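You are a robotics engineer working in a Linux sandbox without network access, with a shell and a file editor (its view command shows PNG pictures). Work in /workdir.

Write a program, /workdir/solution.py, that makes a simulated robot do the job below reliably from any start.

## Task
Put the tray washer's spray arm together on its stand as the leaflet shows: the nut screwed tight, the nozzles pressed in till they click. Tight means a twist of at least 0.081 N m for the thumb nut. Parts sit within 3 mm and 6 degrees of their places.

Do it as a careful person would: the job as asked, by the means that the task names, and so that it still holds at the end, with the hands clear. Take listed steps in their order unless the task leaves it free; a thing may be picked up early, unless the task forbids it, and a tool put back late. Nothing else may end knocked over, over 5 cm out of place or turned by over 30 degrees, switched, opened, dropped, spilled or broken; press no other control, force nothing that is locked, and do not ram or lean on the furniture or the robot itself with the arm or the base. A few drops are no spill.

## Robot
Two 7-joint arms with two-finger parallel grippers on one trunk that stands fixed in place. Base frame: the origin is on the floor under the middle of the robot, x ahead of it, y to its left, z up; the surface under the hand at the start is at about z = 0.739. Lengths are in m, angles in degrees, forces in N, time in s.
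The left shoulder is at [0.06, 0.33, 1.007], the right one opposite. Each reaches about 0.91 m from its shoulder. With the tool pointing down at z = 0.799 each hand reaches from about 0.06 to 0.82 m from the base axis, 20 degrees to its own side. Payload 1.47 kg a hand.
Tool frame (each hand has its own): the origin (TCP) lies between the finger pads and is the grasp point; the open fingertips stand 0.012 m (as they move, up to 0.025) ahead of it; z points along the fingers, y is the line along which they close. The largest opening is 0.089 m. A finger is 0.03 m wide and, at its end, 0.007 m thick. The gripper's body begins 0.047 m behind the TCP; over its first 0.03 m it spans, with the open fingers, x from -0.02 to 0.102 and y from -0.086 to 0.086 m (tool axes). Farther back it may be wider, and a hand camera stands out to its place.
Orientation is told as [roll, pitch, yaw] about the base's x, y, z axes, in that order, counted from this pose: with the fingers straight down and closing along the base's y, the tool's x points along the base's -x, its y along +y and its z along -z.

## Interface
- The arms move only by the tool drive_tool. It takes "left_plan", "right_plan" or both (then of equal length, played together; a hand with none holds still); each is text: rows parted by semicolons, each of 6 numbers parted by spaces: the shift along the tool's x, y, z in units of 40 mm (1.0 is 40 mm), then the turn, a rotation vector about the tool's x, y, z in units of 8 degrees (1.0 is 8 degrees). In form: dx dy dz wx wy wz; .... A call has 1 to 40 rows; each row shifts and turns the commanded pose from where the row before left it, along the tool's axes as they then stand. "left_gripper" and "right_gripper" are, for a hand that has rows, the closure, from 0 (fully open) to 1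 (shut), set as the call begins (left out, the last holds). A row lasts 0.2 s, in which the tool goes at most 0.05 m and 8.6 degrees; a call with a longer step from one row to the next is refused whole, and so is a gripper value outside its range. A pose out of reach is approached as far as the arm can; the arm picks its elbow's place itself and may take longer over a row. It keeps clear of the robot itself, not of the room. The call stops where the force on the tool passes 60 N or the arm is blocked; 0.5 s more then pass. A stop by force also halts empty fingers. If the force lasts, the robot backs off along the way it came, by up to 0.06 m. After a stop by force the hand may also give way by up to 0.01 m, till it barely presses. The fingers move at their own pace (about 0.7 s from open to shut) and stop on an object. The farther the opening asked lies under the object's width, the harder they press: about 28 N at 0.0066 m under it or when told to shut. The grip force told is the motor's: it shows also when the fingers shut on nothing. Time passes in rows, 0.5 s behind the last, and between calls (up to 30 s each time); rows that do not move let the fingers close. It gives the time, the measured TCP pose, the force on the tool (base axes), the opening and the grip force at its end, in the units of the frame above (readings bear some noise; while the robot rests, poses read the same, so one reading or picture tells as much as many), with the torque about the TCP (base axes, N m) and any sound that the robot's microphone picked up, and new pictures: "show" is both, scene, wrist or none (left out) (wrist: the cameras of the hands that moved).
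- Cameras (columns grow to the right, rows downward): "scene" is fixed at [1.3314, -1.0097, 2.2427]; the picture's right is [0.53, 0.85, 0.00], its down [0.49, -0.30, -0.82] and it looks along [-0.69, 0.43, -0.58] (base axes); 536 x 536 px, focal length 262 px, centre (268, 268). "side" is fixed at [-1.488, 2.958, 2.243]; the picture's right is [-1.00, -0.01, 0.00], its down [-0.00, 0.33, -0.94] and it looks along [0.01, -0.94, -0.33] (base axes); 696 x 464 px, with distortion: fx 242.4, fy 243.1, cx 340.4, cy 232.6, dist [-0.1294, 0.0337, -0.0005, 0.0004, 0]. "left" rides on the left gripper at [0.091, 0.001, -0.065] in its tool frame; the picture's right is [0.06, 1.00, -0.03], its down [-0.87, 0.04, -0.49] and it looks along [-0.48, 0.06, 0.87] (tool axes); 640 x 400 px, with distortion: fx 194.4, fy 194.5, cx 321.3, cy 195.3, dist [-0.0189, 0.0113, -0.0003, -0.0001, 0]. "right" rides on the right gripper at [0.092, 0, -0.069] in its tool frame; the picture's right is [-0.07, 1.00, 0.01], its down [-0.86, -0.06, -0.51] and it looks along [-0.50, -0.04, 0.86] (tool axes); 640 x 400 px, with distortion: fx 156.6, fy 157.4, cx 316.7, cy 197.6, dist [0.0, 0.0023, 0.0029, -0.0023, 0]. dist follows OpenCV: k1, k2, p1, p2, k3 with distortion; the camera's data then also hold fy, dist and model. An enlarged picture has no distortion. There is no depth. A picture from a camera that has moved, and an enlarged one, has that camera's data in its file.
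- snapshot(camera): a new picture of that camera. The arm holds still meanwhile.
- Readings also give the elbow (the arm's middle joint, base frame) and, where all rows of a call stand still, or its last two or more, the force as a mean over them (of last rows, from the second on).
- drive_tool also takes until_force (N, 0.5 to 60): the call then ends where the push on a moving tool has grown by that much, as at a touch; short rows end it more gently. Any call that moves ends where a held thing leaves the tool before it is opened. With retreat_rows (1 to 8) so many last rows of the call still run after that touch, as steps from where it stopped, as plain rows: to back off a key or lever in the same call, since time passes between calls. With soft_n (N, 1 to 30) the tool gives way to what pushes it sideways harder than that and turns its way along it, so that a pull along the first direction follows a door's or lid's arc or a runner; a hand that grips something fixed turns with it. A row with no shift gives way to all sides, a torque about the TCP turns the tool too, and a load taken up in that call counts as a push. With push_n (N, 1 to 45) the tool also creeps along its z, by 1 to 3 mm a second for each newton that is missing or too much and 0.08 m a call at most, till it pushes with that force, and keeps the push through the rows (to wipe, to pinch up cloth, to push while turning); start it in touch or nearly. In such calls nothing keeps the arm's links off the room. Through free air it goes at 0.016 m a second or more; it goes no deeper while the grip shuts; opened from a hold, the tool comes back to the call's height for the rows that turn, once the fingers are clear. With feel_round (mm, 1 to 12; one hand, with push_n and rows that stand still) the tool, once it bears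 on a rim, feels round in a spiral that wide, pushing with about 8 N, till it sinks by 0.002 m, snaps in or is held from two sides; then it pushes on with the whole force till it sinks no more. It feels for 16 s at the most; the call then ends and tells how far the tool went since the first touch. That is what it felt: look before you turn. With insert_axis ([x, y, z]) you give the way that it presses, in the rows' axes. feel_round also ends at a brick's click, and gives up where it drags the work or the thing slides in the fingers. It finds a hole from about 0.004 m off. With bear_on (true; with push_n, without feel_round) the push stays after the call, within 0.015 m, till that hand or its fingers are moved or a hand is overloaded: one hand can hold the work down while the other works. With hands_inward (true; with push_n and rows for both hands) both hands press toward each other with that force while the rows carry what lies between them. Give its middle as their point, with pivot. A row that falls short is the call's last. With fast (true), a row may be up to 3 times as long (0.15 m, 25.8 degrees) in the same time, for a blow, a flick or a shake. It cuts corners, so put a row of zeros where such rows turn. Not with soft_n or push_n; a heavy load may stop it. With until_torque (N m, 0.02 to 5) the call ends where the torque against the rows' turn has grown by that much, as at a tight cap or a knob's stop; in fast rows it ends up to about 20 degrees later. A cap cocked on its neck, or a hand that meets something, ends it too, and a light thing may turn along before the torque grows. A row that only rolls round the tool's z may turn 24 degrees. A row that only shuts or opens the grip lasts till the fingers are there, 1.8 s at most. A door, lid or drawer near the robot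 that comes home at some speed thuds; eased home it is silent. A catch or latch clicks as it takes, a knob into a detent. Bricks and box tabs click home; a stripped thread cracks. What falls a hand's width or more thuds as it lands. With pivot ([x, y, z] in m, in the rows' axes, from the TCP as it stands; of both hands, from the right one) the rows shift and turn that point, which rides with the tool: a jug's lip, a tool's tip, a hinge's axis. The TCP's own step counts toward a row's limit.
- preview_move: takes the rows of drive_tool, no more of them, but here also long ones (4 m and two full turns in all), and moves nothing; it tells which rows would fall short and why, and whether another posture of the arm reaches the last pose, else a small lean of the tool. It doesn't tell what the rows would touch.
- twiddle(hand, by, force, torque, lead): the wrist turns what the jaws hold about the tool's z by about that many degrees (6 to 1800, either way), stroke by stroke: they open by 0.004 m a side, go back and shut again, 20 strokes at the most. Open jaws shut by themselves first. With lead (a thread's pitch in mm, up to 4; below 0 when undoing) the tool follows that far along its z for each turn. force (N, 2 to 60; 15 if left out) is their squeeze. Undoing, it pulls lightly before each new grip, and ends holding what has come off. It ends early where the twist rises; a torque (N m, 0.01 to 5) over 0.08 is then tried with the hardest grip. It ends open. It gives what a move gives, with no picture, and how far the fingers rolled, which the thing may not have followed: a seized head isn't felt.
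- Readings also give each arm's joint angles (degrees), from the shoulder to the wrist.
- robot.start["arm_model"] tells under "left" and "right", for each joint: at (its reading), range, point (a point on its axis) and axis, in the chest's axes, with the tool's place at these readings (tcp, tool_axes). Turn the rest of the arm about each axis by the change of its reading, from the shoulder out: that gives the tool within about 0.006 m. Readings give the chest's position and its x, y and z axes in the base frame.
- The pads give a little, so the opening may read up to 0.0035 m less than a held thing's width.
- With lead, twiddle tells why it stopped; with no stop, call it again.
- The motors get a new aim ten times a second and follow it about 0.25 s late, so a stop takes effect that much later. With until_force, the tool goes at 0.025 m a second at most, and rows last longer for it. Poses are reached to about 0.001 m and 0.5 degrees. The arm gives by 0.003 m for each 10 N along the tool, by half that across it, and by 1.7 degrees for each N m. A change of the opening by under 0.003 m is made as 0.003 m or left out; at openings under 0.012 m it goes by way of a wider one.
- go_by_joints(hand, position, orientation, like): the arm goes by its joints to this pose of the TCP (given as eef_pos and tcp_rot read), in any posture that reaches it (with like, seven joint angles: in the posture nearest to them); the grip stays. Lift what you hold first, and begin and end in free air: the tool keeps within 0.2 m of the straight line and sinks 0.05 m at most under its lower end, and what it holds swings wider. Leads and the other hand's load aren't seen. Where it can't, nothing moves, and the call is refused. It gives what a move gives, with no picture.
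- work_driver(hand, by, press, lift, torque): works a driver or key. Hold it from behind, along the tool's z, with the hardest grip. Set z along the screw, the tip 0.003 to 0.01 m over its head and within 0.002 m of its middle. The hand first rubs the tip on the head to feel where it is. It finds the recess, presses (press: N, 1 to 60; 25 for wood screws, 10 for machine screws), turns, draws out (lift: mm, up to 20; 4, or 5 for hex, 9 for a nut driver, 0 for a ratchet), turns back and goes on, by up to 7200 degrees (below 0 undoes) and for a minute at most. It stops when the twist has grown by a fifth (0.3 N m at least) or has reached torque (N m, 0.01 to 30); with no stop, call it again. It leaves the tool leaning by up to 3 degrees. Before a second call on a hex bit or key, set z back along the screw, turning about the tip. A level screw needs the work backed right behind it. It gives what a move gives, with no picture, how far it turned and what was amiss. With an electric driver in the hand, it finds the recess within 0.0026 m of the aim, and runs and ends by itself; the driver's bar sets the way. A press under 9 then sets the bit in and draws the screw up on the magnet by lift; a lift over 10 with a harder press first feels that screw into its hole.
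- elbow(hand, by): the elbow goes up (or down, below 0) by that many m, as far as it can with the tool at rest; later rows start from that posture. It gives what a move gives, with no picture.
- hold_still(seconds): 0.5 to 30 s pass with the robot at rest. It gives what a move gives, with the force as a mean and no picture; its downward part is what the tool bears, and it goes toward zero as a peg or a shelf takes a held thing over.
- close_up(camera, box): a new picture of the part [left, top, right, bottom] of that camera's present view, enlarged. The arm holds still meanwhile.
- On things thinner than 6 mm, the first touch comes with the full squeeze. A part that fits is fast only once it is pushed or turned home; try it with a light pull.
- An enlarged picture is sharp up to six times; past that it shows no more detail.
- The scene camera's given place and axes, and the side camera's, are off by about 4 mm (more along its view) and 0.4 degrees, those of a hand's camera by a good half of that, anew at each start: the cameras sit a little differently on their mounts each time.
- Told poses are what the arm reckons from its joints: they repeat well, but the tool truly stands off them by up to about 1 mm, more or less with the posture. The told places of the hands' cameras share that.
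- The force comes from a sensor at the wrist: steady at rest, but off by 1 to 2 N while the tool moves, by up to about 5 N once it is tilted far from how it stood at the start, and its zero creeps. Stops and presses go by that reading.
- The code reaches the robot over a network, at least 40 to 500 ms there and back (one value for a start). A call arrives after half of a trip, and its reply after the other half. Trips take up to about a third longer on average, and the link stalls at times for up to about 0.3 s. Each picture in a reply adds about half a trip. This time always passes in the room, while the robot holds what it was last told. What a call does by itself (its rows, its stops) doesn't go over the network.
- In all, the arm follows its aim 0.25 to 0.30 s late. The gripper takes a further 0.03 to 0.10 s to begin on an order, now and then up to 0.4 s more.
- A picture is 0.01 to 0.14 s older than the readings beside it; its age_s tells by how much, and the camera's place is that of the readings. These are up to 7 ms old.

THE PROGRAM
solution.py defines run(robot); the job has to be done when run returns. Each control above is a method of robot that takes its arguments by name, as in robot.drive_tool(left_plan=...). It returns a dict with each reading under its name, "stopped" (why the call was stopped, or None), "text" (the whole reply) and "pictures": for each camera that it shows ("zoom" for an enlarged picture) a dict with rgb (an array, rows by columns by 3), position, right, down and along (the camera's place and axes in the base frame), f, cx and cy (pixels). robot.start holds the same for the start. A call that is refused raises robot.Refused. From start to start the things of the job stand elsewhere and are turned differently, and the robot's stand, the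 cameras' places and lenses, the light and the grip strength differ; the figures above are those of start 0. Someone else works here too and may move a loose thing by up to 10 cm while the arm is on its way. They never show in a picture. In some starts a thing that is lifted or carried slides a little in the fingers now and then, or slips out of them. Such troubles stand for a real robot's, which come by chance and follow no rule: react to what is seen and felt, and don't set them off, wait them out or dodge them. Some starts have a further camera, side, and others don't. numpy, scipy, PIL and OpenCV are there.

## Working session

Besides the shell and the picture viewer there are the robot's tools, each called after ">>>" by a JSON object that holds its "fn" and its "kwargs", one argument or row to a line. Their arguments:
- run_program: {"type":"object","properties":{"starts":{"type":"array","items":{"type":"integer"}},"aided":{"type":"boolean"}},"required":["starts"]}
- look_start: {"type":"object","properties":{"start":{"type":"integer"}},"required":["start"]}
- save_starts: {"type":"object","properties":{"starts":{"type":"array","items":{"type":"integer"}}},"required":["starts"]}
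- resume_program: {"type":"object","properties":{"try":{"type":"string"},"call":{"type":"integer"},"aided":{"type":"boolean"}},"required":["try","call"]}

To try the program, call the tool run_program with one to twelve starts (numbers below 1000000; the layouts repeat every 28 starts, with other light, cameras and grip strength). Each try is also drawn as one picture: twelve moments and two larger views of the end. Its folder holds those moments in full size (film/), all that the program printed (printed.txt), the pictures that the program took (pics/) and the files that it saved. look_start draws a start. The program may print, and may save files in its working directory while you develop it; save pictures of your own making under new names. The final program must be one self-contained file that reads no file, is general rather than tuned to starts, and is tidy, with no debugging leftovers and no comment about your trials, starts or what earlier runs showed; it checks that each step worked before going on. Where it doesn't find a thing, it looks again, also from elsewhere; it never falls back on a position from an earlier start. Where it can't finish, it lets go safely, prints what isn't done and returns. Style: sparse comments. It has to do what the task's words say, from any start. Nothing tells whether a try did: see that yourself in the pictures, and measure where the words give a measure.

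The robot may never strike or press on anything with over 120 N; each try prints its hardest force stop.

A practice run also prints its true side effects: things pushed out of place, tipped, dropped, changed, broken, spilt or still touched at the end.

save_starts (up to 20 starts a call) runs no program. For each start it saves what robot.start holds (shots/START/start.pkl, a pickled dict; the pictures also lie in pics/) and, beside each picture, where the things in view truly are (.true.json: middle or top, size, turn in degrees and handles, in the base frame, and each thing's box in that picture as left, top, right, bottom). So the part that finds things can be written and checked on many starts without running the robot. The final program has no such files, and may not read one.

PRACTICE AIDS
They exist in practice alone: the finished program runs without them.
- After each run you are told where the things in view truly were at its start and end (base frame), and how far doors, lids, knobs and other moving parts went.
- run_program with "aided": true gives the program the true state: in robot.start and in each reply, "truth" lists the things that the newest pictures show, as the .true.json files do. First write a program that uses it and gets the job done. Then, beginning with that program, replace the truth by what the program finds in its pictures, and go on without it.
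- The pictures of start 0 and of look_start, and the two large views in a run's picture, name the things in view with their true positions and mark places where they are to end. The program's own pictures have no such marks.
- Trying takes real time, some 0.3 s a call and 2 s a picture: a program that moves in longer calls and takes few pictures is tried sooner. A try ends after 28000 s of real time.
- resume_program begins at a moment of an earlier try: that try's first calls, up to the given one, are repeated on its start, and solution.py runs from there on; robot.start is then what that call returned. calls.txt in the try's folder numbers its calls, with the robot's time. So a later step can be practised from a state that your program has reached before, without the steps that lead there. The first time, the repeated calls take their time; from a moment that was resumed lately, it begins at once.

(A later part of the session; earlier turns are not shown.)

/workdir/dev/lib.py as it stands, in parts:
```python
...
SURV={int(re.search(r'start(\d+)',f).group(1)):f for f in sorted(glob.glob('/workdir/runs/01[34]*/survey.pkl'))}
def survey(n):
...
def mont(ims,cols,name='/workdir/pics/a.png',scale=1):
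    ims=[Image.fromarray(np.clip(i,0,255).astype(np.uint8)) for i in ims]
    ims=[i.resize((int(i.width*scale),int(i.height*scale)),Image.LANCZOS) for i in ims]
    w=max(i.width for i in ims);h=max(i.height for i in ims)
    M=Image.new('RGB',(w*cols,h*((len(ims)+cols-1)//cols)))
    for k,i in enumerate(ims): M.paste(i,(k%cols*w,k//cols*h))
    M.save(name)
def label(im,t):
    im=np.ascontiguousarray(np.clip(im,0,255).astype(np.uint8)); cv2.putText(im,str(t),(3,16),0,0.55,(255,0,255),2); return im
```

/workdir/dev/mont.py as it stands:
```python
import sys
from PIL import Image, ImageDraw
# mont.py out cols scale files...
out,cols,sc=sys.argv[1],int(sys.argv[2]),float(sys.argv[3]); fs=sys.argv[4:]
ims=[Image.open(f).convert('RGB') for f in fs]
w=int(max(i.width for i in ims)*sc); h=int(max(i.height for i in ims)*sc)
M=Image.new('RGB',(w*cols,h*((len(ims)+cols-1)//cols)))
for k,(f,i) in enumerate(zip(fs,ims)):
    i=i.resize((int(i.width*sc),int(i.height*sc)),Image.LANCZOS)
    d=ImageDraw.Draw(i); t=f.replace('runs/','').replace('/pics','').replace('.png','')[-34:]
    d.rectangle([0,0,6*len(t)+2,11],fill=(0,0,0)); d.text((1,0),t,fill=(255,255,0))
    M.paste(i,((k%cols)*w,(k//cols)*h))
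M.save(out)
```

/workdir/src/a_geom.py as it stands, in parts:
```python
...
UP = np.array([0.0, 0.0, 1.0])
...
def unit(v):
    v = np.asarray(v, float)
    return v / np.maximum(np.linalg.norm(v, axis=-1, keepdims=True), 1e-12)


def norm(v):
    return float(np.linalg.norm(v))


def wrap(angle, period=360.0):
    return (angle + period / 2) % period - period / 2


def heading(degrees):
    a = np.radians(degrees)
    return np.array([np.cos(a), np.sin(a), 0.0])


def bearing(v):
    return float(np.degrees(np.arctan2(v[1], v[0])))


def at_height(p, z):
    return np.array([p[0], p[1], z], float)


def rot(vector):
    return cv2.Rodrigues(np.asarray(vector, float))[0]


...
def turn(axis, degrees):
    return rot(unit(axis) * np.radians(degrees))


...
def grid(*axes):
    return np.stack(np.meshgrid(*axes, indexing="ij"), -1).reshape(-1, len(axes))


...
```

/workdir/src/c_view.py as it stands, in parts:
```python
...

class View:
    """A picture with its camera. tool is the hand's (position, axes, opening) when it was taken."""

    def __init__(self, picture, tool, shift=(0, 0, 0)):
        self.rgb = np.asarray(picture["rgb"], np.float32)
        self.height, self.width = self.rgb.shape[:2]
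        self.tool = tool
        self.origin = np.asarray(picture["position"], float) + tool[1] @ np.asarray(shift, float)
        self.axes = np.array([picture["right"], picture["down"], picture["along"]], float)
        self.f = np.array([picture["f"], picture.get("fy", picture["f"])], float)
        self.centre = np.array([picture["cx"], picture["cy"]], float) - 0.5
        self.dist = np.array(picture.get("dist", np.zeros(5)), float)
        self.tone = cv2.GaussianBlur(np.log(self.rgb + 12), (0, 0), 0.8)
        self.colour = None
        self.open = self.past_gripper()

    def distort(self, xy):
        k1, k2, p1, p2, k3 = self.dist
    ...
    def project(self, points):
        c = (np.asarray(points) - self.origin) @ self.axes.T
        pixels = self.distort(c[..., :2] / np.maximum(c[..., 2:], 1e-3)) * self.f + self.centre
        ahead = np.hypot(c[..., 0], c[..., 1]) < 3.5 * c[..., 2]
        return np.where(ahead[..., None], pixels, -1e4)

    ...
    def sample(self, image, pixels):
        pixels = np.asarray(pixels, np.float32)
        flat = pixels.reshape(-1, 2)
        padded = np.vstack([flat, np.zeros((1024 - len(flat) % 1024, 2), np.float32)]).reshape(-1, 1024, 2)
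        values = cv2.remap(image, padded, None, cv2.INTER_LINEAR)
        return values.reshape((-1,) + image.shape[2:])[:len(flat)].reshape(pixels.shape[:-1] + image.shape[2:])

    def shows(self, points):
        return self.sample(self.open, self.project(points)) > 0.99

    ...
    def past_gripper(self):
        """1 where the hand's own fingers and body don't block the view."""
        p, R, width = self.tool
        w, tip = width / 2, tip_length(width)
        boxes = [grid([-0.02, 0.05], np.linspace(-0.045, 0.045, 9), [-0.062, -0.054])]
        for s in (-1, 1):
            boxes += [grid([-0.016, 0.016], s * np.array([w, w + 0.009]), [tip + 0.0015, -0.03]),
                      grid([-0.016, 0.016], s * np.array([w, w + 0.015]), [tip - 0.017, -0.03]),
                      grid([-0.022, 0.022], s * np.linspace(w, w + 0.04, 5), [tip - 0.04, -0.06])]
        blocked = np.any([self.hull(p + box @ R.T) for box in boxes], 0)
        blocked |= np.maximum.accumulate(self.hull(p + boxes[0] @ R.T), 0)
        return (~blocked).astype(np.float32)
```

View /workdir/pics/a.png

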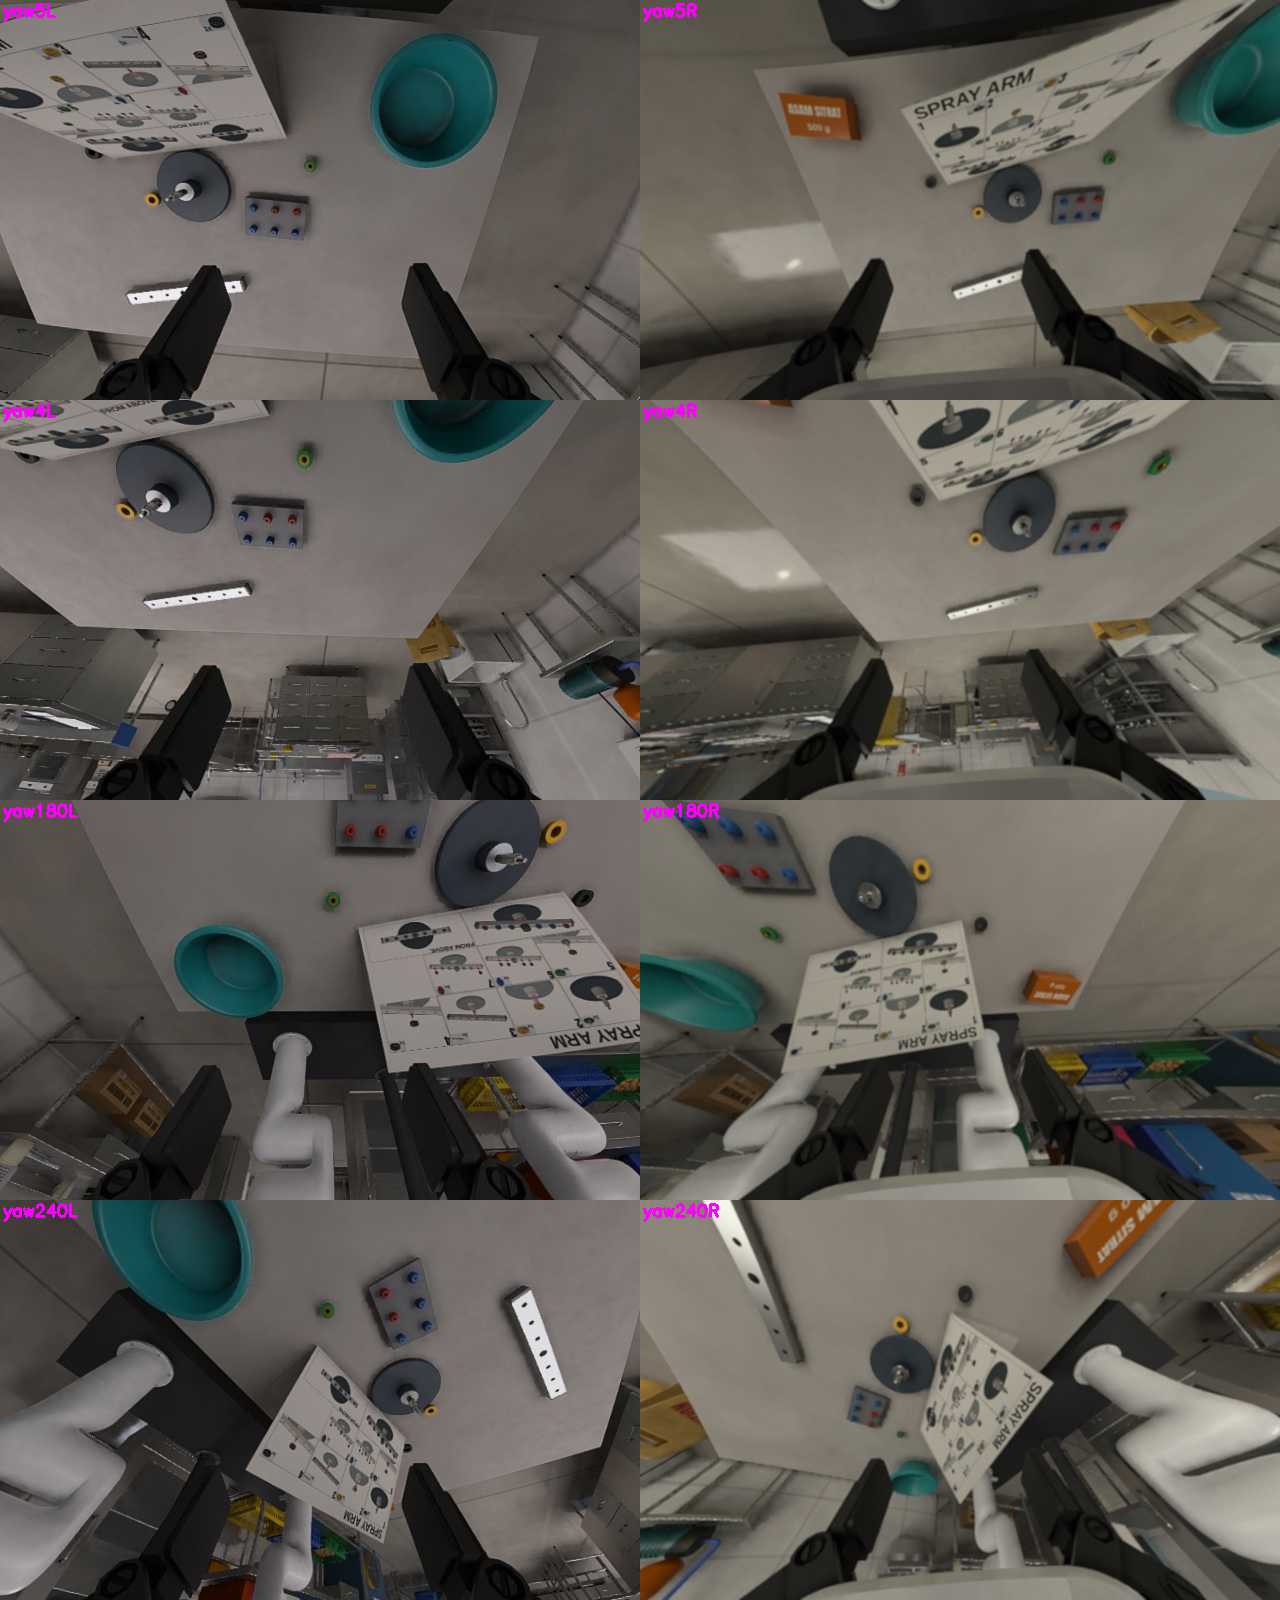

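```bash
cd /workdir
python3 - <<'E'
import re
s=open('/workdir/src/c_view.py').read()
s=s.replace("np.linspace(-0.045, 0.045, 9), [-0.06, -0.046])]","np.linspace(-0.045, 0.045, 9), [-0.062, -0.054])]")
open('/workdir/src/c_view.py','w').write(s)
E
cat > src/d_fit.py <<'E'


# ---------------------------------------------------------------- fitting outlines to pictures

def edge_profiles(view, outline, x, reach, samples):
    """Edge strength across each visible point of an outline, and how each parameter shifts that point."""
    points, tangents, visible = outline(x, view)
    pixels = view.project(points)
    along = unit(view.project(points + 1e-4 * tangents) - pixels)
    across = along[:, ::-1] * [1, -1]
    shifts = np.stack([((view.project(outline(x + 0.01 * d, view)[0]) - pixels) * across).sum(1) * 100
                       for d in np.diag(reach)], 1)
    span = np.linalg.norm(shifts, axis=1) * 1.3 + 4
    keep = visible & view.shows(points) & (span < 400)
    pixels, along, across, shifts, span = (a[keep] for a in (pixels, along, across, shifts, span))
    line = pixels[:, None] + across[:, None] * (span[:, None] * np.linspace(-1, 1, samples))[..., None]
    slope = view.sample(view.tone, line + across[:, None]) - view.sample(view.tone, line - across[:, None])
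    askew = view.sample(view.tone, line + along[:, None]) - view.sample(view.tone, line - along[:, None])
    strength = np.maximum(np.linalg.norm(slope, axis=2) - np.linalg.norm(askew, axis=2), 0)
    strength *= view.sample(view.open, line)
    nearby = ndimage.maximum_filter1d(strength, samples // 3, axis=1)
    return strength / (nearby + 0.08), shifts / span[:, None] * (samples // 2)


def fit(views, outline, start, reach, rounds=(1, 0.4, 0.15), samples=121):
    """The parameters within reach of start that lay the outline on the pictures' edges, and how well (0 to 1)."""
    x, random, quality = np.array(start, float), np.random.default_rng(0), 0.0
    for share in rounds:
        step = np.array(reach, float) * share
        found = [edge_profiles(view, outline, x, step, samples) for view in views]
        strength, shifts = np.vstack([f[0] for f in found]), np.vstack([f[1] for f in found])
        if len(strength) < 12:
            return x, 0.0
        best, rows = np.zeros(len(x)), np.arange(len(strength))
        for spread, blur, count in ((1, 4, 1500), (0.4, 2.5, 400), (0.15, 1.5, 300), (0.06, 1.5, 300)):
            trials = np.vstack([best, best + spread * random.uniform(-1, 1, (count, len(x)))])
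            places = np.clip(np.rint(trials @ shifts.T).astype(int) + samples // 2, 0, samples - 1)
            scores = ndimage.gaussian_filter1d(strength, blur, axis=1)[rows, places].mean(1)
            best, quality = trials[scores.argmax()], float(scores.max())
        x = x + best * step
    return x, quality


def lines(ends, count):
    """Points and directions along straight edges, each given by its two ends."""
    ends = np.asarray(ends, float)
    a, d = ends[:, :1], ends[:, 1:] - ends[:, :1]
    points = a + d * ((np.arange(count) + 0.5) / count)[:, None]
    return points.reshape(-1, 3), np.repeat(unit(d[:, 0]), count, 0)
E
cat > /tmp/t.py <<'E'
exec(open('/workdir/dev/lib.py').read())
def sheet(x,z):
    n=heading(x[2]); r=heading(x[2]+90); up=UP*np.cos(np.radians(x[4]))-n*np.sin(np.radians(x[4]))
    return lambda uv: at_height(x,z)+x[3]*((np.asarray(uv)[...,:1]-.5)*r+(1-np.asarray(uv)[...,1:])*x[5]*up)
ims=[]
for n in SURV:
    V,T,D=survey(n)
    z=T['spindle stand'][0]['foot_top_z'][0]
    if 'leaflet' not in T: continue
    L=T['leaflet'][0]; face=L['yaw']-90
    foot=np.array(L['centre'])+heading(face)*L['size'][1]/2
    def out(x,view):
        S=sheet(x,z); c=S([[0,0],[1,0],[1,1],[0,1]])
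        p,t=lines([(c[i],c[(i+1)%4]) for i in range(4)],16); return p,t,True
    vs=[V[k] for k in V if k.startswith('yaw')]
    t0=time.time()
    x,q=fit(vs,out,[foot[0],foot[1],face,L['size'][0],25,0.7],[.012,.012,2,.005,6,.03],(1,.6,.4,.15))
    print(n,L['yaw'],x[:2]-foot[:2],x[2:],L['size'],round(q,2),round(time.time()-t0,2))
    S=sheet(x,z); P=S(grid(np.linspace(0,1,560),np.linspace(0,1,800))[:,::-1].reshape(560,800,2))
    v=max(vs,key=lambda v:v.shows(P[::20,::20]).mean()**4*cv2.contourArea(v.project(S([[0,0],[1,0],[1,1],[0,1]])).astype(np.float32)))
    ims.append(label(v.sample(v.rgb,v.project(P))*1.4,n))
mont(ims,3,scale=.6)
pickle.dump(ims,open('/tmp/ims.pkl','wb'))
E
python3 /tmp/t.py
```

```text
32 84.0 [-0.0054  0.0023] [-5.7332  0.4258 29.8324  0.7257] [0.429, 0.197, 0.271] 0.49 0.08
34 100.0 [-0.0024 -0.0001] [ 9.6838  0.4136 28.9335  0.7218] [0.41, 0.188, 0.259] 0.62 0.08
35 89.0 [-0.0002  0.0035] [-0.7987  0.4074 28.2155  0.7245] [0.408, 0.187, 0.258] 0.51 0.07
36 79.0 [-0.002   0.0005] [-10.8801   0.3951  30.7503   0.6347] [0.39, 0.179, 0.246] 0.47 0.08
38 93.0 [-0.0024  0.0032] [ 3.7482  0.4158 28.3751  0.7291] [0.413, 0.19, 0.261] 0.48 0.08
39 89.0 [ 0.0018 -0.0008] [-0.8102  0.3976 30.0806  0.7251] [0.397, 0.182, 0.251] 0.56 0.08
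42 99.0 [ 0.0029 -0.001 ] [ 7.8595  0.4003 29.856   0.7142] [0.393, 0.18, 0.248] 0.55 0.07
45 87.0 [0.0034 0.001 ] [-2.3699  0.4186 30.2216  0.7308] [0.415, 0.19, 0.262] 0.54 0.07
46 93.0 [-0.0018 -0.0012] [ 3.0817  0.393  29.7621  0.719 ] [0.389, 0.178, 0.245] 0.66 0.06
47 93.0 [-0.0011  0.0017] [ 3.2291  0.4445 29.6586  0.716 ] [0.439, 0.201, 0.278] 0.51 0.07
49 98.0 [-0.0098 -0.0013] [ 7.5666  0.405  28.1131  0.7191] [0.406, 0.186, 0.257] 0.47 0.06
50 80.0 [ 0.0006 -0.0021] [-10.1902   0.3968  29.9927   0.7188] [0.394, 0.181, 0.249] 0.68 0.07
52 87.0 [ 0.0008 -0.001 ] [-2.4719  0.4073 29.4688  0.7233] [0.404, 0.185, 0.255] 0.58 0.07
```

View /workdir/pics/a.png

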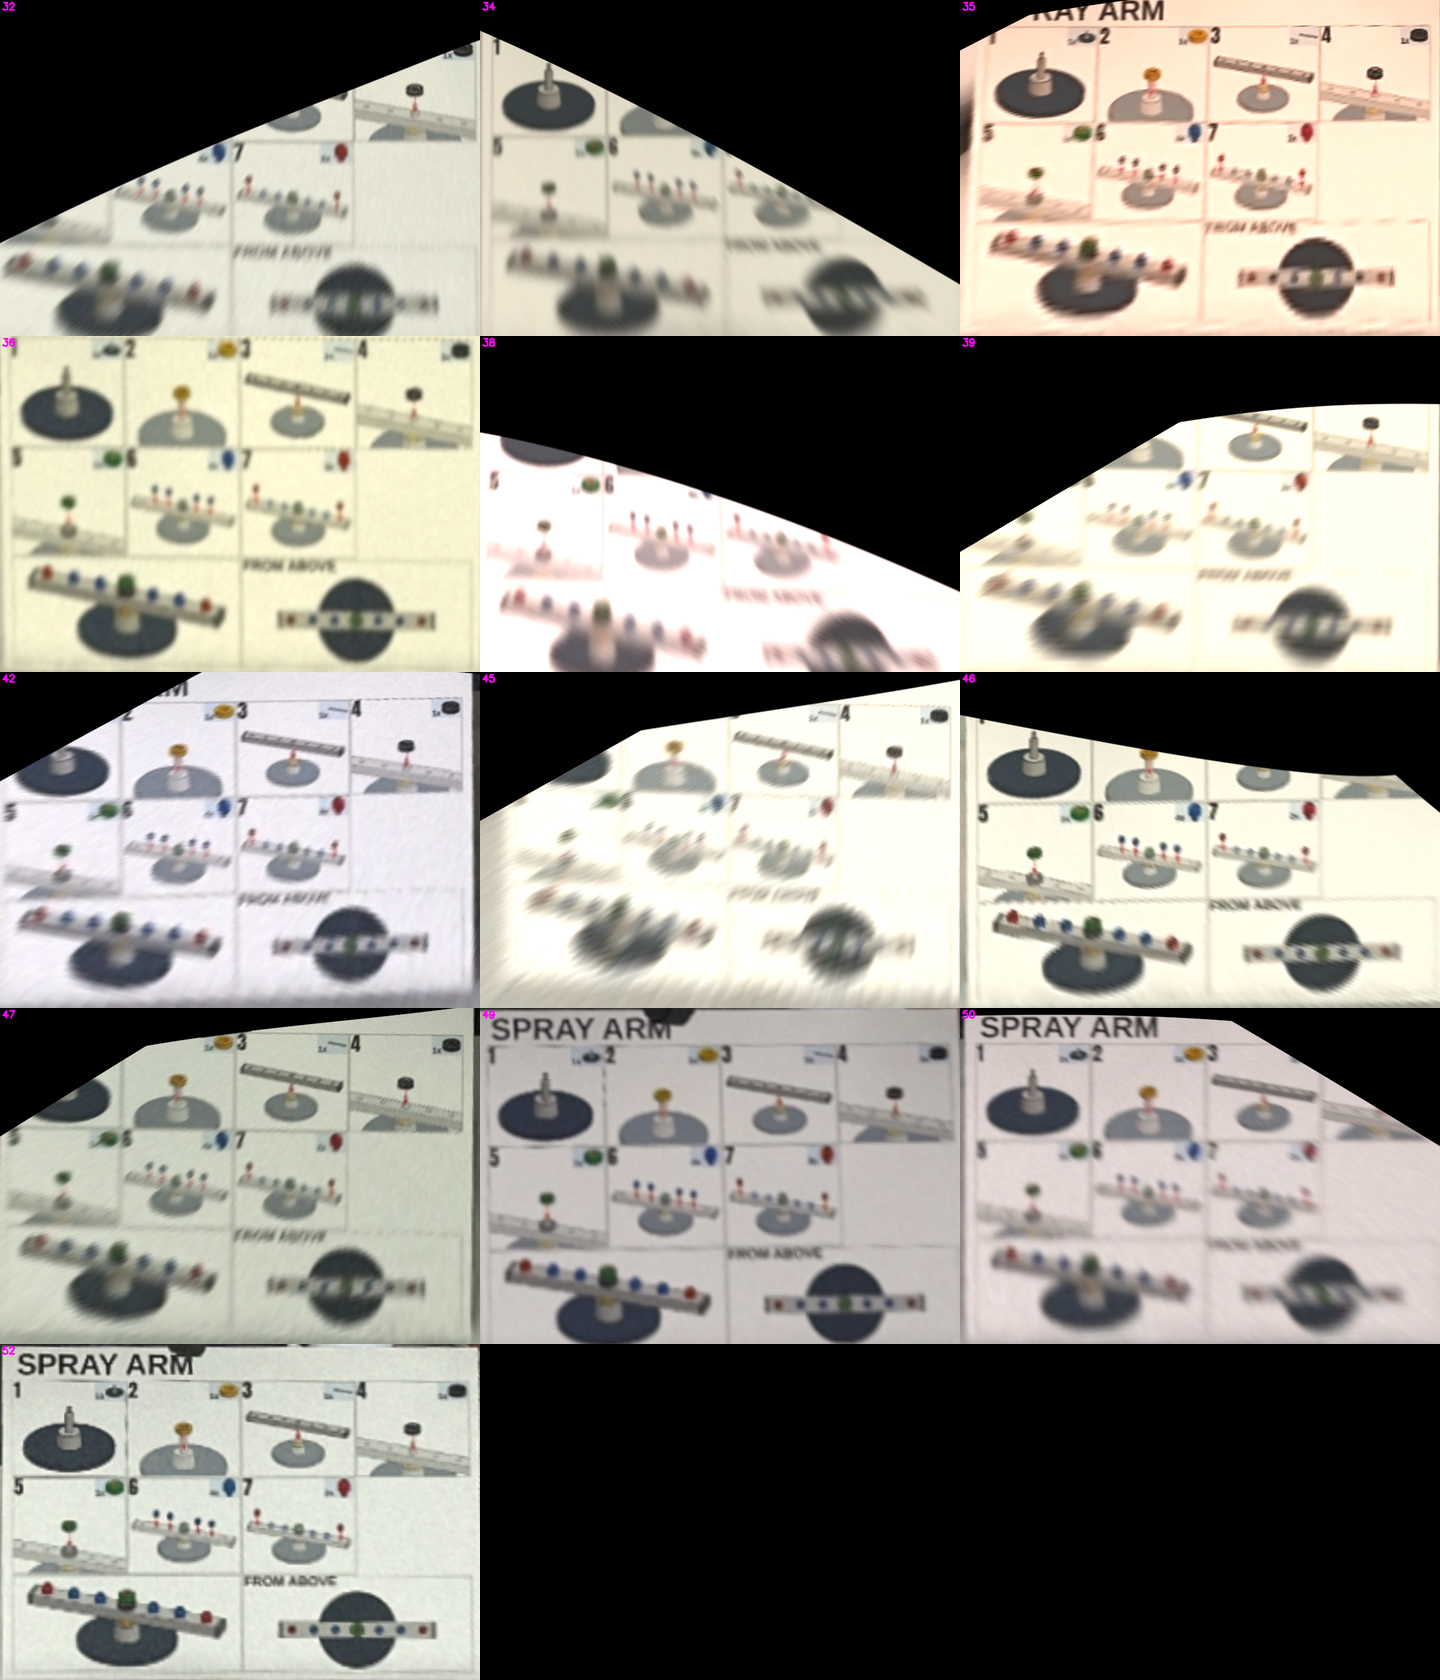

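```bash
cd /workdir
python3 - <<'E'
s=open('/workdir/src/c_view.py').read()
s=s.replace('''        self.colour = None
        self.open = self.past_gripper()
''','''        self.open = self.past_gripper()
        self.colours = Colours(self.tone, self.tone[::4, ::4][self.open[::4, ::4] > 0])
''')
s=s.replace('''class View:''','''HUES = {"red": (0, 22), "yellow": (46, 16), "green": (120, 38), "blue": (210, 22)}


def ramp(value, low, high):
    return np.clip((value - low) / (high - low), 0, 1)


class Colours:
    """Lightness, hue and saturation of log colours, against the plain background among the samples."""

    def __init__(self, tone, samples):
        tint = samples - samples.mean(1, keepdims=True)
        plain = samples[np.argsort(np.abs(tint - np.median(tint, 0)).sum(1))[:int(0.85 * len(samples))]]
        plain = plain[np.argsort(plain.mean(1))[int(0.45 * len(plain)):int(0.85 * len(plain))]]
        r, g, b = np.moveaxis(tone - np.median(plain, 0), -1, 0)
        warm, lime = r - (g + b) / 2, (g - b) * 0.866
        self.light = (r + g + b) / 3
        self.hue = np.degrees(np.arctan2(lime, warm))
        self.saturation = np.hypot(warm, lime)

    def like(self, name):
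        if name == "black":
            return ramp(-self.light, 0.2, 0.5) * ramp(self.saturation, 0.35, 0.2)
        hue, spread = HUES[name]
        return ramp(self.saturation, 0.2, 0.45) * ramp(np.abs(wrap(self.hue - hue)), 1.3 * spread, 0.7 * spread)


class View:''')
open('/workdir/src/c_view.py','w').write(s)
E
cat > /tmp/t.py <<'E'
exec(open('/workdir/dev/lib.py').read())
S={}
for n in SURV:
    V,T,D=survey(n)
    for name,r,dz in (('yellow bearing ring',.012,.005),('black bearing ring',.012,.005),('thumb nut',.011,.007),('thumb nut',.005,.007),('red nozzle',.005,.008),('blue nozzle',.005,.008),('spindle stand',.06,-.036),('nozzle holder',.012,.008),('spray arm',.014,.01),('yellow bearing ring',.035,-.005)):
        t=T[name][0]; P=np.array([t['centre']+heading(a)*r+UP*dz for a in range(0,360,30)])
        o=[]
        for k,v in V.items():
            if k[:4] in('yaw5','zoom','yaw2') and v.shows(P).all():
                px=v.project(P); c=v.colours; s=v.sample(c.saturation,px)
                z=v.sample(np.cos(np.radians(c.hue))*c.saturation,px).mean()+1j*v.sample(np.sin(np.radians(c.hue))*c.saturation,px).mean()
                o.append([(np.degrees(np.angle(z))+60)%360-60,abs(z),np.median(v.sample(c.light,px))])
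        S.setdefault((name,r),[]).extend(o)
for k,o in S.items():
    print(k,len(o),'hue',np.percentile(np.array(o)[:,0],[2,10,50,90,98]).round(),'sat',np.percentile(np.array(o)[:,1],[2,10,50,90,98]).round(2),'light',np.percentile(np.array(o)[:,2],[2,10,50,90,98]).round(2))
E
python3 /tmp/t.py; ls runs/004_start0/pics/*zoom.png runs/005_start1/pics/*zoom.png runs/008_start1/pics/*zoom.png runs/009_start1/pics/*zoom.png | tr '\n' ' '
```

```text
runs/004_start0/pics/008_zoom.png runs/004_start0/pics/011_zoom.png runs/004_start0/pics/013_zoom.png runs/004_start0/pics/016_zoom.png runs/004_start0/pics/020_zoom.png runs/004_start0/pics/025_zoom.png runs/004_start0/pics/028_zoom.png runs/004_start0/pics/032_zoom.png runs/004_start0/pics/038_zoom.png runs/004_start0/pics/041_zoom.png runs/004_start0/pics/045_zoom.png runs/005_start1/pics/009_zoom.png runs/005_start1/pics/017_zoom.png runs/005_start1/pics/033_zoom.png runs/005_start1/pics/042_zoom.png runs/005_start1/pics/060_zoom.png runs/005_start1/pics/068_zoom.png runs/005_start1/pics/086_zoom.png runs/005_start1/pics/094_zoom.png runs/005_start1/pics/098_zoom.png runs/005_start1/pics/103_zoom.png runs/008_start1/pics/098_zoom.png runs/008_start1/pics/104_zoom.png runs/008_start1/pics/107_zoom.png runs/008_start1/pics/118_zoom.png runs/008_start1/pics/124_zoom.png runs/009_start1/pics/132_zoom.png runs/009_start1/pics/146_zoom.png runs/009_start1/pics/151_zoom.png runs/009_start1/pics/164_zoom.png runs/009_start1/pics/167_zoom.png runs/009_start1/pics/181_zoom.png runs/009_start1/pics/186_zoom.png Traceback (most recent call last):
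  File "/tmp/t.py", line 6, in <module>
    t=T[name][0]; P=np.array([t['centre']+heading(a)*r+UP*dz for a in range(0,360,30)])
      ~^^^^^^
KeyError: 'nozzle holder'
```

```bash
cd /workdir && sed -i 's/        t=T\[name\]\[0\]; P/        if name not in T: continue\n        t=T[name][0]; P/' /tmp/t.py && python3 /tmp/t.py; P=runs/004_start0/pics; python3 dev/mont.py pics/a.png 2 1 $P/008_zoom.png $P/016_zoom.png $P/020_zoom.png $P/025_zoom.png $P/032_zoom.png $P/038_zoom.png $P/045_zoom.png runs/008_start1/pics/098_zoom.png
```

```text
('yellow bearing ring', 0.012) 82 hue [38. 41. 47. 51. 53.] sat [0.38 0.45 0.6  1.03 1.16] light [-0.67 -0.48 -0.28 -0.12 -0.05]
('black bearing ring', 0.012) 78 hue [-13.  38. 224. 252. 280.] sat [0.   0.01 0.03 0.05 0.08] light [-1.47 -1.26 -0.89 -0.57 -0.46]
('thumb nut', 0.011) 90 hue [ 73.  79.  98. 117. 123.] sat [0.22 0.25 0.31 0.44 0.63] light [-0.98 -0.8  -0.57 -0.35 -0.18]
('thumb nut', 0.005) 92 hue [45. 48. 61. 80. 91.] sat [0.36 0.43 0.57 0.71 0.81] light [-1.1  -1.05 -0.72 -0.36 -0.19]
('red nozzle', 0.005) 90 hue [-22. -15.  -2.   9.  14.] sat [0.37 0.45 0.63 0.94 1.06] light [-1.18 -1.08 -0.87 -0.67 -0.59]
('blue nozzle', 0.005) 89 hue [203. 209. 214. 220. 222.] sat [0.32 0.42 0.59 0.87 0.97] light [-1.02 -0.94 -0.72 -0.51 -0.31]
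('spindle stand', 0.06) 87 hue [206. 208. 216. 223. 227.] sat [0.1  0.12 0.21 0.28 0.31] light [-1.01 -0.92 -0.74 -0.43 -0.33]
('nozzle holder', 0.012) 79 hue [-25. 211. 225. 260. 297.] sat [0.03 0.04 0.09 0.16 0.27] light [-0.7  -0.66 -0.47 -0.32 -0.23]
('spray arm', 0.014) 83 hue [ 23. 180. 220. 238. 249.] sat [0.   0.02 0.06 0.13 0.2 ] light [-0.53 -0.34  0.3   0.48  0.59]
('yellow bearing ring', 0.035) 78 hue [ -9.  27.  54. 219. 247.] sat [0.   0.   0.01 0.04 0.06] light [-0.08 -0.07 -0.01  0.05  0.08]
```

View /workdir/pics/a.png

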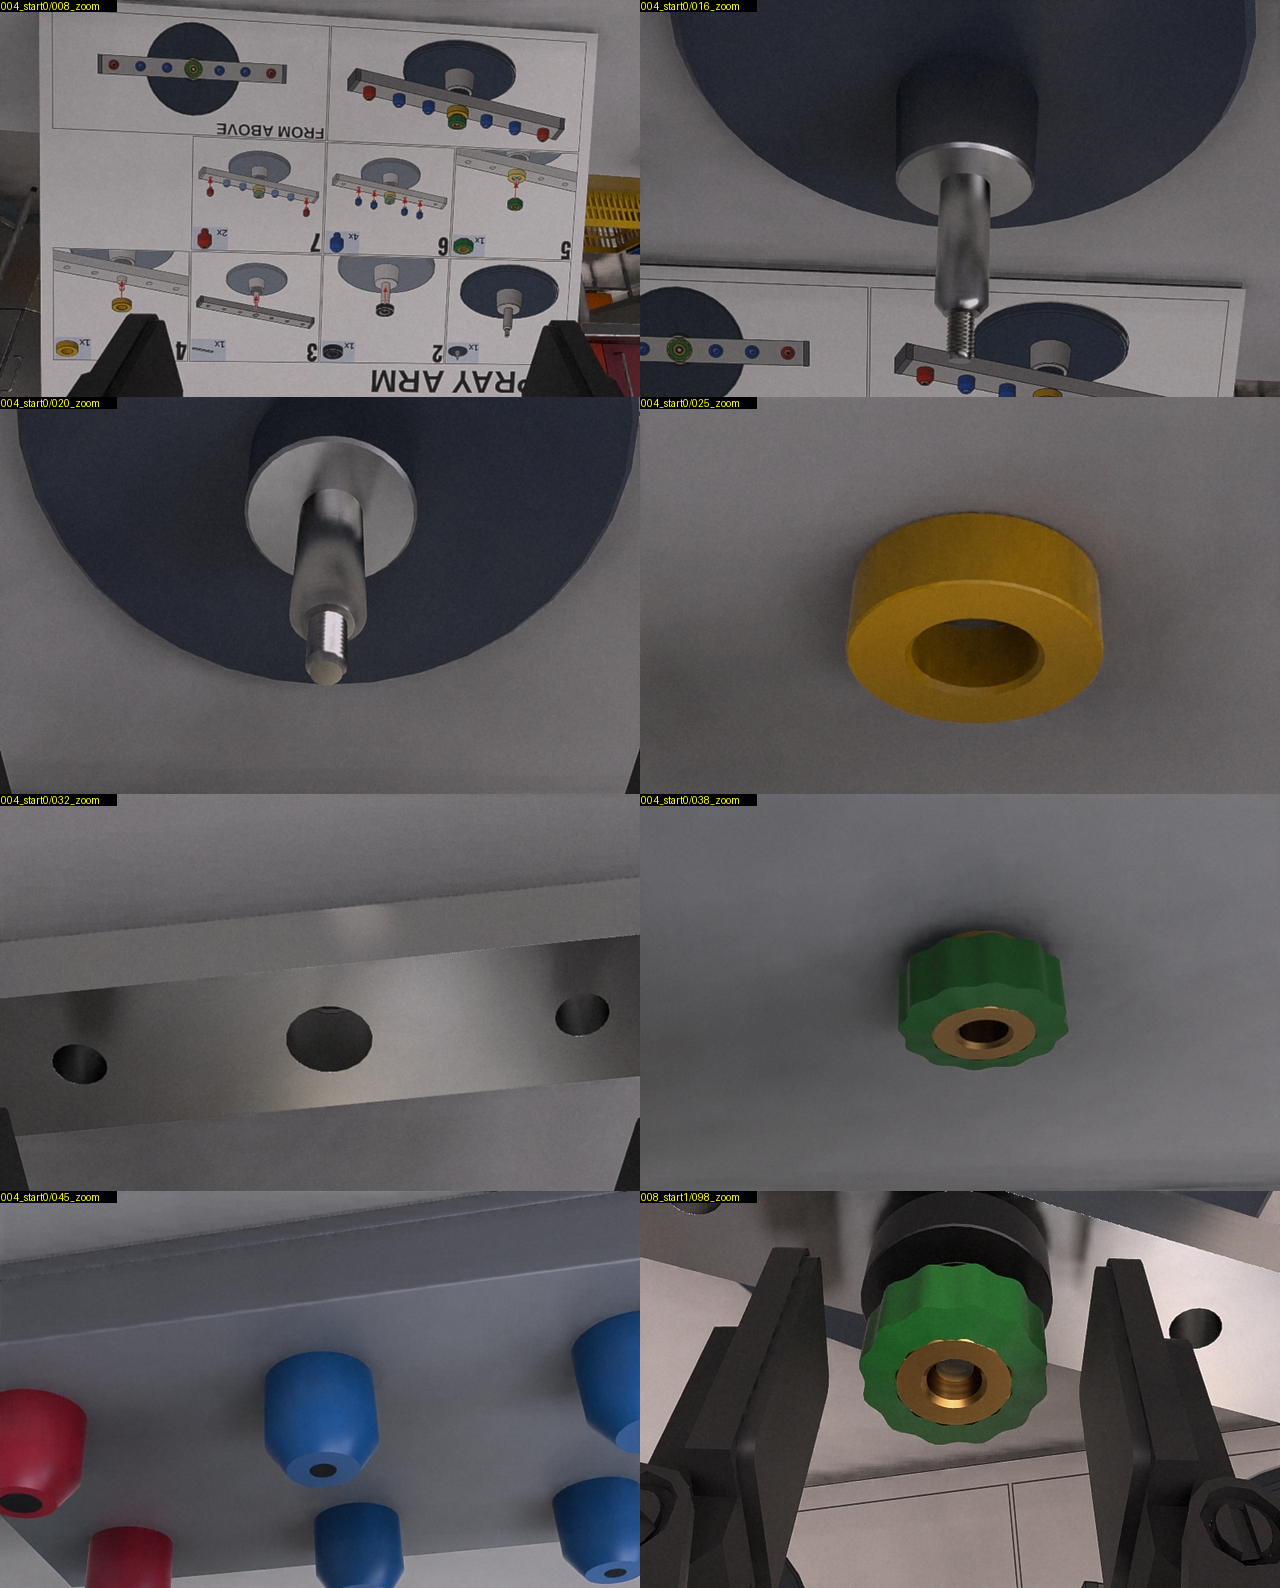

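```bash
cd /workdir && cat > src/e_parts.py <<'E'


# ---------------------------------------------------------------- the parts

MM = 0.001
PROFILES = {  # (radius, height) in mm from foot to top, before scaling
    "stand": [(85, 0), (85, 12), (21, 12), (21, 42), (7.5, 42), (7.5, 81.5), (4, 85), (4, 95), (3, 96)],
    "ring": [(16, 0.3), (16, 10.3), (8.6, 10.3)],
    "nut": [(10.5, 0), (10.5, 3), (13.5, 3), (13.5, 15), (8.5, 15), (4.2, 15)],
    "nozzle": [(4.8, 0), (4.8, 10), (9, 10), (9, 21), (5.5, 26)],
}
KIND = {"yellow": "ring", "black": "ring", "green": "nut", "red": "nozzle", "blue": "nozzle",
        "bar": "bar", "stand": "stand"}
HEIGHT = {"stand": 96, "ring": 10.5, "nut": 15, "nozzle": 26, "bar": 19.5}
WIDTH = {"stand": 170, "ring": 32, "nut": 27.5, "nozzle": 18, "bar": 35}
COLLAR, STEM, HOLDER_FLOOR, BAR_LENGTH = 42, 10, 6.5, 340
SOCKETS = (-144, -96, -48, 48, 96, 144)


class Part:
    """A part's shape at a pose: foot is the middle of its underside, axes[:, 2] its own up."""

    def __init__(self, name, foot, scale, axes=None):
        self.name, self.kind, self.scale = name, KIND[name], scale
        self.foot = np.array(foot, float)
        self.axes = np.eye(3) if axes is None else axes
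        self.height, self.width = HEIGHT[self.kind] * MM * scale, WIDTH[self.kind] * MM * scale
        self.middle = self.foot + self.axes[:, 2] * self.height / 2
        self.top = self.foot + self.axes[:, 2] * self.height
        self.upright = self.axes[2, 2] > 0.9

    def at(self, mm):
        return self.foot + np.asarray(mm, float) * MM * self.scale @ self.axes.T

    def moved(self, shift=(0, 0, 0), rotation=np.eye(3), about=None):
        about = self.middle if about is None else about
        return Part(self.name, about + rotation @ (self.foot - about) + shift, self.scale, rotation @ self.axes)

    def carried(self, old, new):
        """Where it is after the tool that holds it has gone from pose old to pose new."""
        return self.moved(new[0] - old[0], new[1] @ old[1].T, old[0])

    def outline(self, view, above=-1.0):
        eye = (view.origin - self.foot) @ self.axes / (MM * self.scale)
        points, tangents, visible = bar_edges(eye) if self.kind == "bar" else turned_edges(PROFILES[self.kind], eye)
        return self.at(points), tangents @ self.axes.T, visible & (points[:, 2] > above)

    def skin(self, grow=0.0):
        """Points whose hull holds the part."""
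        if self.kind == "bar":
            half = np.array([[BAR_LENGTH], [WIDTH["bar"]]]) / 2 + grow
            return self.at(grid(*(half * [-1, 1]), [-grow, HEIGHT["bar"] + grow]))
        return self.at(np.vstack([circle(r + grow, h + dh, 12)[0]
                                  for r, h in PROFILES[self.kind] for dh in (-grow, grow)]))


def circle(radius, height, count, x=0.0):
    a = np.arange(count) * 2 * np.pi / count
    c, s, zero = np.cos(a), np.sin(a), np.zeros(count)
    return np.stack([x + radius * c, radius * s, zero + height], 1), np.stack([-s, c, zero], 1)


def turned_edges(profile, eye):
    """The rims and flanks of a turned body, and which of their points the eye sees."""
    edges = [circle(r, h, 36 if r > 5 else 18) for r, h in profile]
    walls = [(a, b) for a, b in zip(profile, profile[1:]) if b[1] > a[1]]
    off_axis = max(np.hypot(eye[0], eye[1]), 1e-6)
    flanks_seen = []
    for (r0, h0), (r1, h1) in walls:
        reach = (r0 + (r1 - r0) * (eye[2] - h0) / (h1 - h0)) / off_axis
        sides = [heading(bearing(eye) + s * np.degrees(np.arccos(np.clip(reach, -1, 1)))) for s in (-1, 1)]
        edges.append(lines([(d * r0 + UP * h0, d * r1 + UP * h1) for d in sides], int(min(12, (h1 - h0) / 2 + 1))))
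        flanks_seen += [abs(reach) < 0.8] * len(edges[-1][0])
    points, tangents = (np.vstack(a) for a in zip(*edges))
    visible = np.r_[np.ones(len(points) - len(flanks_seen), bool), flanks_seen]
    way = eye - points
    nearest = -(points[:, :2] * way[:, :2]).sum(1) / ((way[:, :2] ** 2).sum(1) + 1e-9)
    for (r0, h0), (r1, h1) in walls:
        enter, leave = np.sort([(h - points[:, 2]) / (way[:, 2] + 1e-9) for h in (h0 + 0.1, h1 - 0.1)], 0)
        t = np.clip(nearest, np.maximum(enter, 0), leave)
        x, y, z = (points + way * t[:, None]).T
        visible &= (leave <= 0) | (np.hypot(x, y) > r0 + (r1 - r0) * (z - h0) / (h1 - h0) - 0.15)
    return points, tangents, visible


def bar_edges(eye):
    a, b, h = BAR_LENGTH / 2, WIDTH["bar"] / 2, HEIGHT["bar"]
    edges = [circle(5, h, 16, x) + (eye[2] > h,) for x in SOCKETS] + [circle(8.2, h, 32) + (eye[2] > h,)]
    for s in (-1, 1):
        for z, open_face in ((h, eye[2] > h), (0, eye[2] < 0)):
            edges.append(lines([[(-a, s * b, z), (a, s * b, z)]], 28) + (open_face or s * eye[1] > b,))
            edges.append(lines([[(s * a, -b, z), (s * a, b, z)]], 6) + (open_face or s * eye[0] > a,))
    return (np.vstack([e[0] for e in edges]), np.vstack([e[1] for e in edges]),
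            np.concatenate([np.full(len(e[0]), e[2]) for e in edges]))


def fit_part(views, part, shifts, turns=(), growth=0.0, about=None, above=-1.0):
    """The part moved by up to the given shifts and turns (rotation vectors) and resized, to match the pictures."""
    shifts, turns = np.reshape(shifts, (-1, 3)), np.reshape(turns, (-1, 3))
    n, m = len(shifts), len(turns)

    def placed(x):
        new = part.moved(x[:n] @ shifts, rot(x[n:n + m] @ turns), about)
        return Part(part.name, new.foot, part.scale * (1 + growth * x[-1]), new.axes)

    count = n + m + (growth > 0)
    x, quality = fit(views, lambda x, view: placed(x).outline(view, above), np.zeros(count), np.ones(count),
                     (1, 0.4, 0.15) if count < 3 else (1, 0.6, 0.3, 0.15))
    return placed(x), quality


def level(reach):
    return [[reach, 0, 0], [0, reach, 0]]
E
cat >> dev/lib.py <<'E'
import json
def load(f,shift=(0,0,0)):
    c=json.load(open(f+'.json')); c['rgb']=np.array(Image.open(f+'.png').convert('RGB'))
    return View(c,(np.array([0,0,9.]),np.eye(3),0.089))
def draw(v,*outs,gain=1.3,k=1):
    im=np.ascontiguousarray(np.clip(v.rgb*gain,0,255).astype(np.uint8)); im=cv2.resize(im,None,fx=k,fy=k)
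    for o in outs:
        if isinstance(o,Part): o=o.outline(v)
        for u in v.project(o[0])[np.broadcast_to(o[2],len(o[0]))]:
            if abs(u).max()<2000: cv2.circle(im,tuple(np.round(((u+.5)*k-.5)*16).astype(int)),20,(255,0,255),-1,cv2.LINE_AA,4)
    return im
E
python3 - <<'E'
import json,glob
seen=set()
for f in glob.glob('/workdir/shots/0/pics/*.true.json')+glob.glob('/workdir/shots/0/*.true.json'):
    d=json.load(open(f)); d=d if isinstance(d,list) else d.get('things',d)
    for t in d:
        k=(t['name'],tuple(t['centre']))
        if k not in seen: seen.add(k); print(k,t['size'],t['yaw'],t.get('foot_top_z'))
E
```

```text
('spindle stand', (0.709, 0.075, 0.787)) [0.17, 0.17, 0.096] -90.0 [0.739, 0.835]
('black bearing ring', (0.878, 0.375, 0.744)) [0.032, 0.031, 0.01] -89.0 [0.739, 0.75]
('yellow bearing ring', (0.766, 0.298, 0.744)) [0.032, 0.031, 0.01] -95.0 [0.739, 0.75]
('spray arm', (0.523, 0.222, 0.749)) [0.34, 0.035, 0.019] -81.0 [0.739, 0.759]
('red nozzle', (0.557, -0.27, 0.759)) [0.018, 0.018, 0.026] 68.0 [0.746, 0.772]
('blue nozzle', (0.545, -0.172, 0.759)) [0.018, 0.018, 0.026] 56.0 [0.746, 0.772]
('blue nozzle', (0.604, -0.215, 0.759)) [0.018, 0.018, 0.026] 38.0 [0.746, 0.772]
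('blue nozzle', (0.598, -0.166, 0.759)) [0.018, 0.018, 0.026] 164.0 [0.746, 0.772]
('blue nozzle', (0.551, -0.221, 0.759)) [0.018, 0.018, 0.026] -100.0 [0.746, 0.772]
('red nozzle', (0.61, -0.263, 0.759)) [0.018, 0.018, 0.026] -74.0 [0.746, 0.772]
('thumb nut', (0.75, -0.086, 0.747)) [0.028, 0.028, 0.015] -99.0 [0.739, 0.754]
('nozzle holder', (0.578, -0.218, 0.748)) [0.142, 0.094, 0.017] -83.0 [0.739, 0.756]
```

```bash
cd /workdir && cat > /tmp/t.py <<'E'
exec(open('/workdir/dev/lib.py').read())
P='/workdir/runs/004_start0/pics/%03d_zoom'
ims=[]
for n,p in ((16,Part('stand',[.709,.075,.739],1)),(20,Part('stand',[.709,.075,.739],1)),(25,Part('yellow',[.766,.298,.739],1)),(28,Part('bar',[.523,.222,.739],1,turn(UP,-81))),(38,Part('green',[.75,-.086,.739],1)),(45,Part('blue',[.551,-.221,.746],1))):
    v=load(P%n); t0=time.time()
    f,q=fit_part([v],p,np.eye(3)*.007,[UP*.05] if p.kind=='bar' else ())
    print(p.name,(f.foot-p.foot)*1000,round(q,2),round(time.time()-t0,2))
    ims.append(draw(v,f))
mont(ims,2)
E
python3 /tmp/t.py
```

```text
stand [-1.1985  1.1368  1.5768] 0.42 0.04
stand [0.7726 1.3047 1.9689] 0.46 0.04
yellow [-1.1031  1.6305  4.4535] 0.59 0.02
bar [1.844  1.89   0.9407] 0.71 0.04
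green [-3.4522  2.7524  3.1888] 0.43 0.02
blue [-0.8388  2.066   2.0873] 0.5 0.02
```

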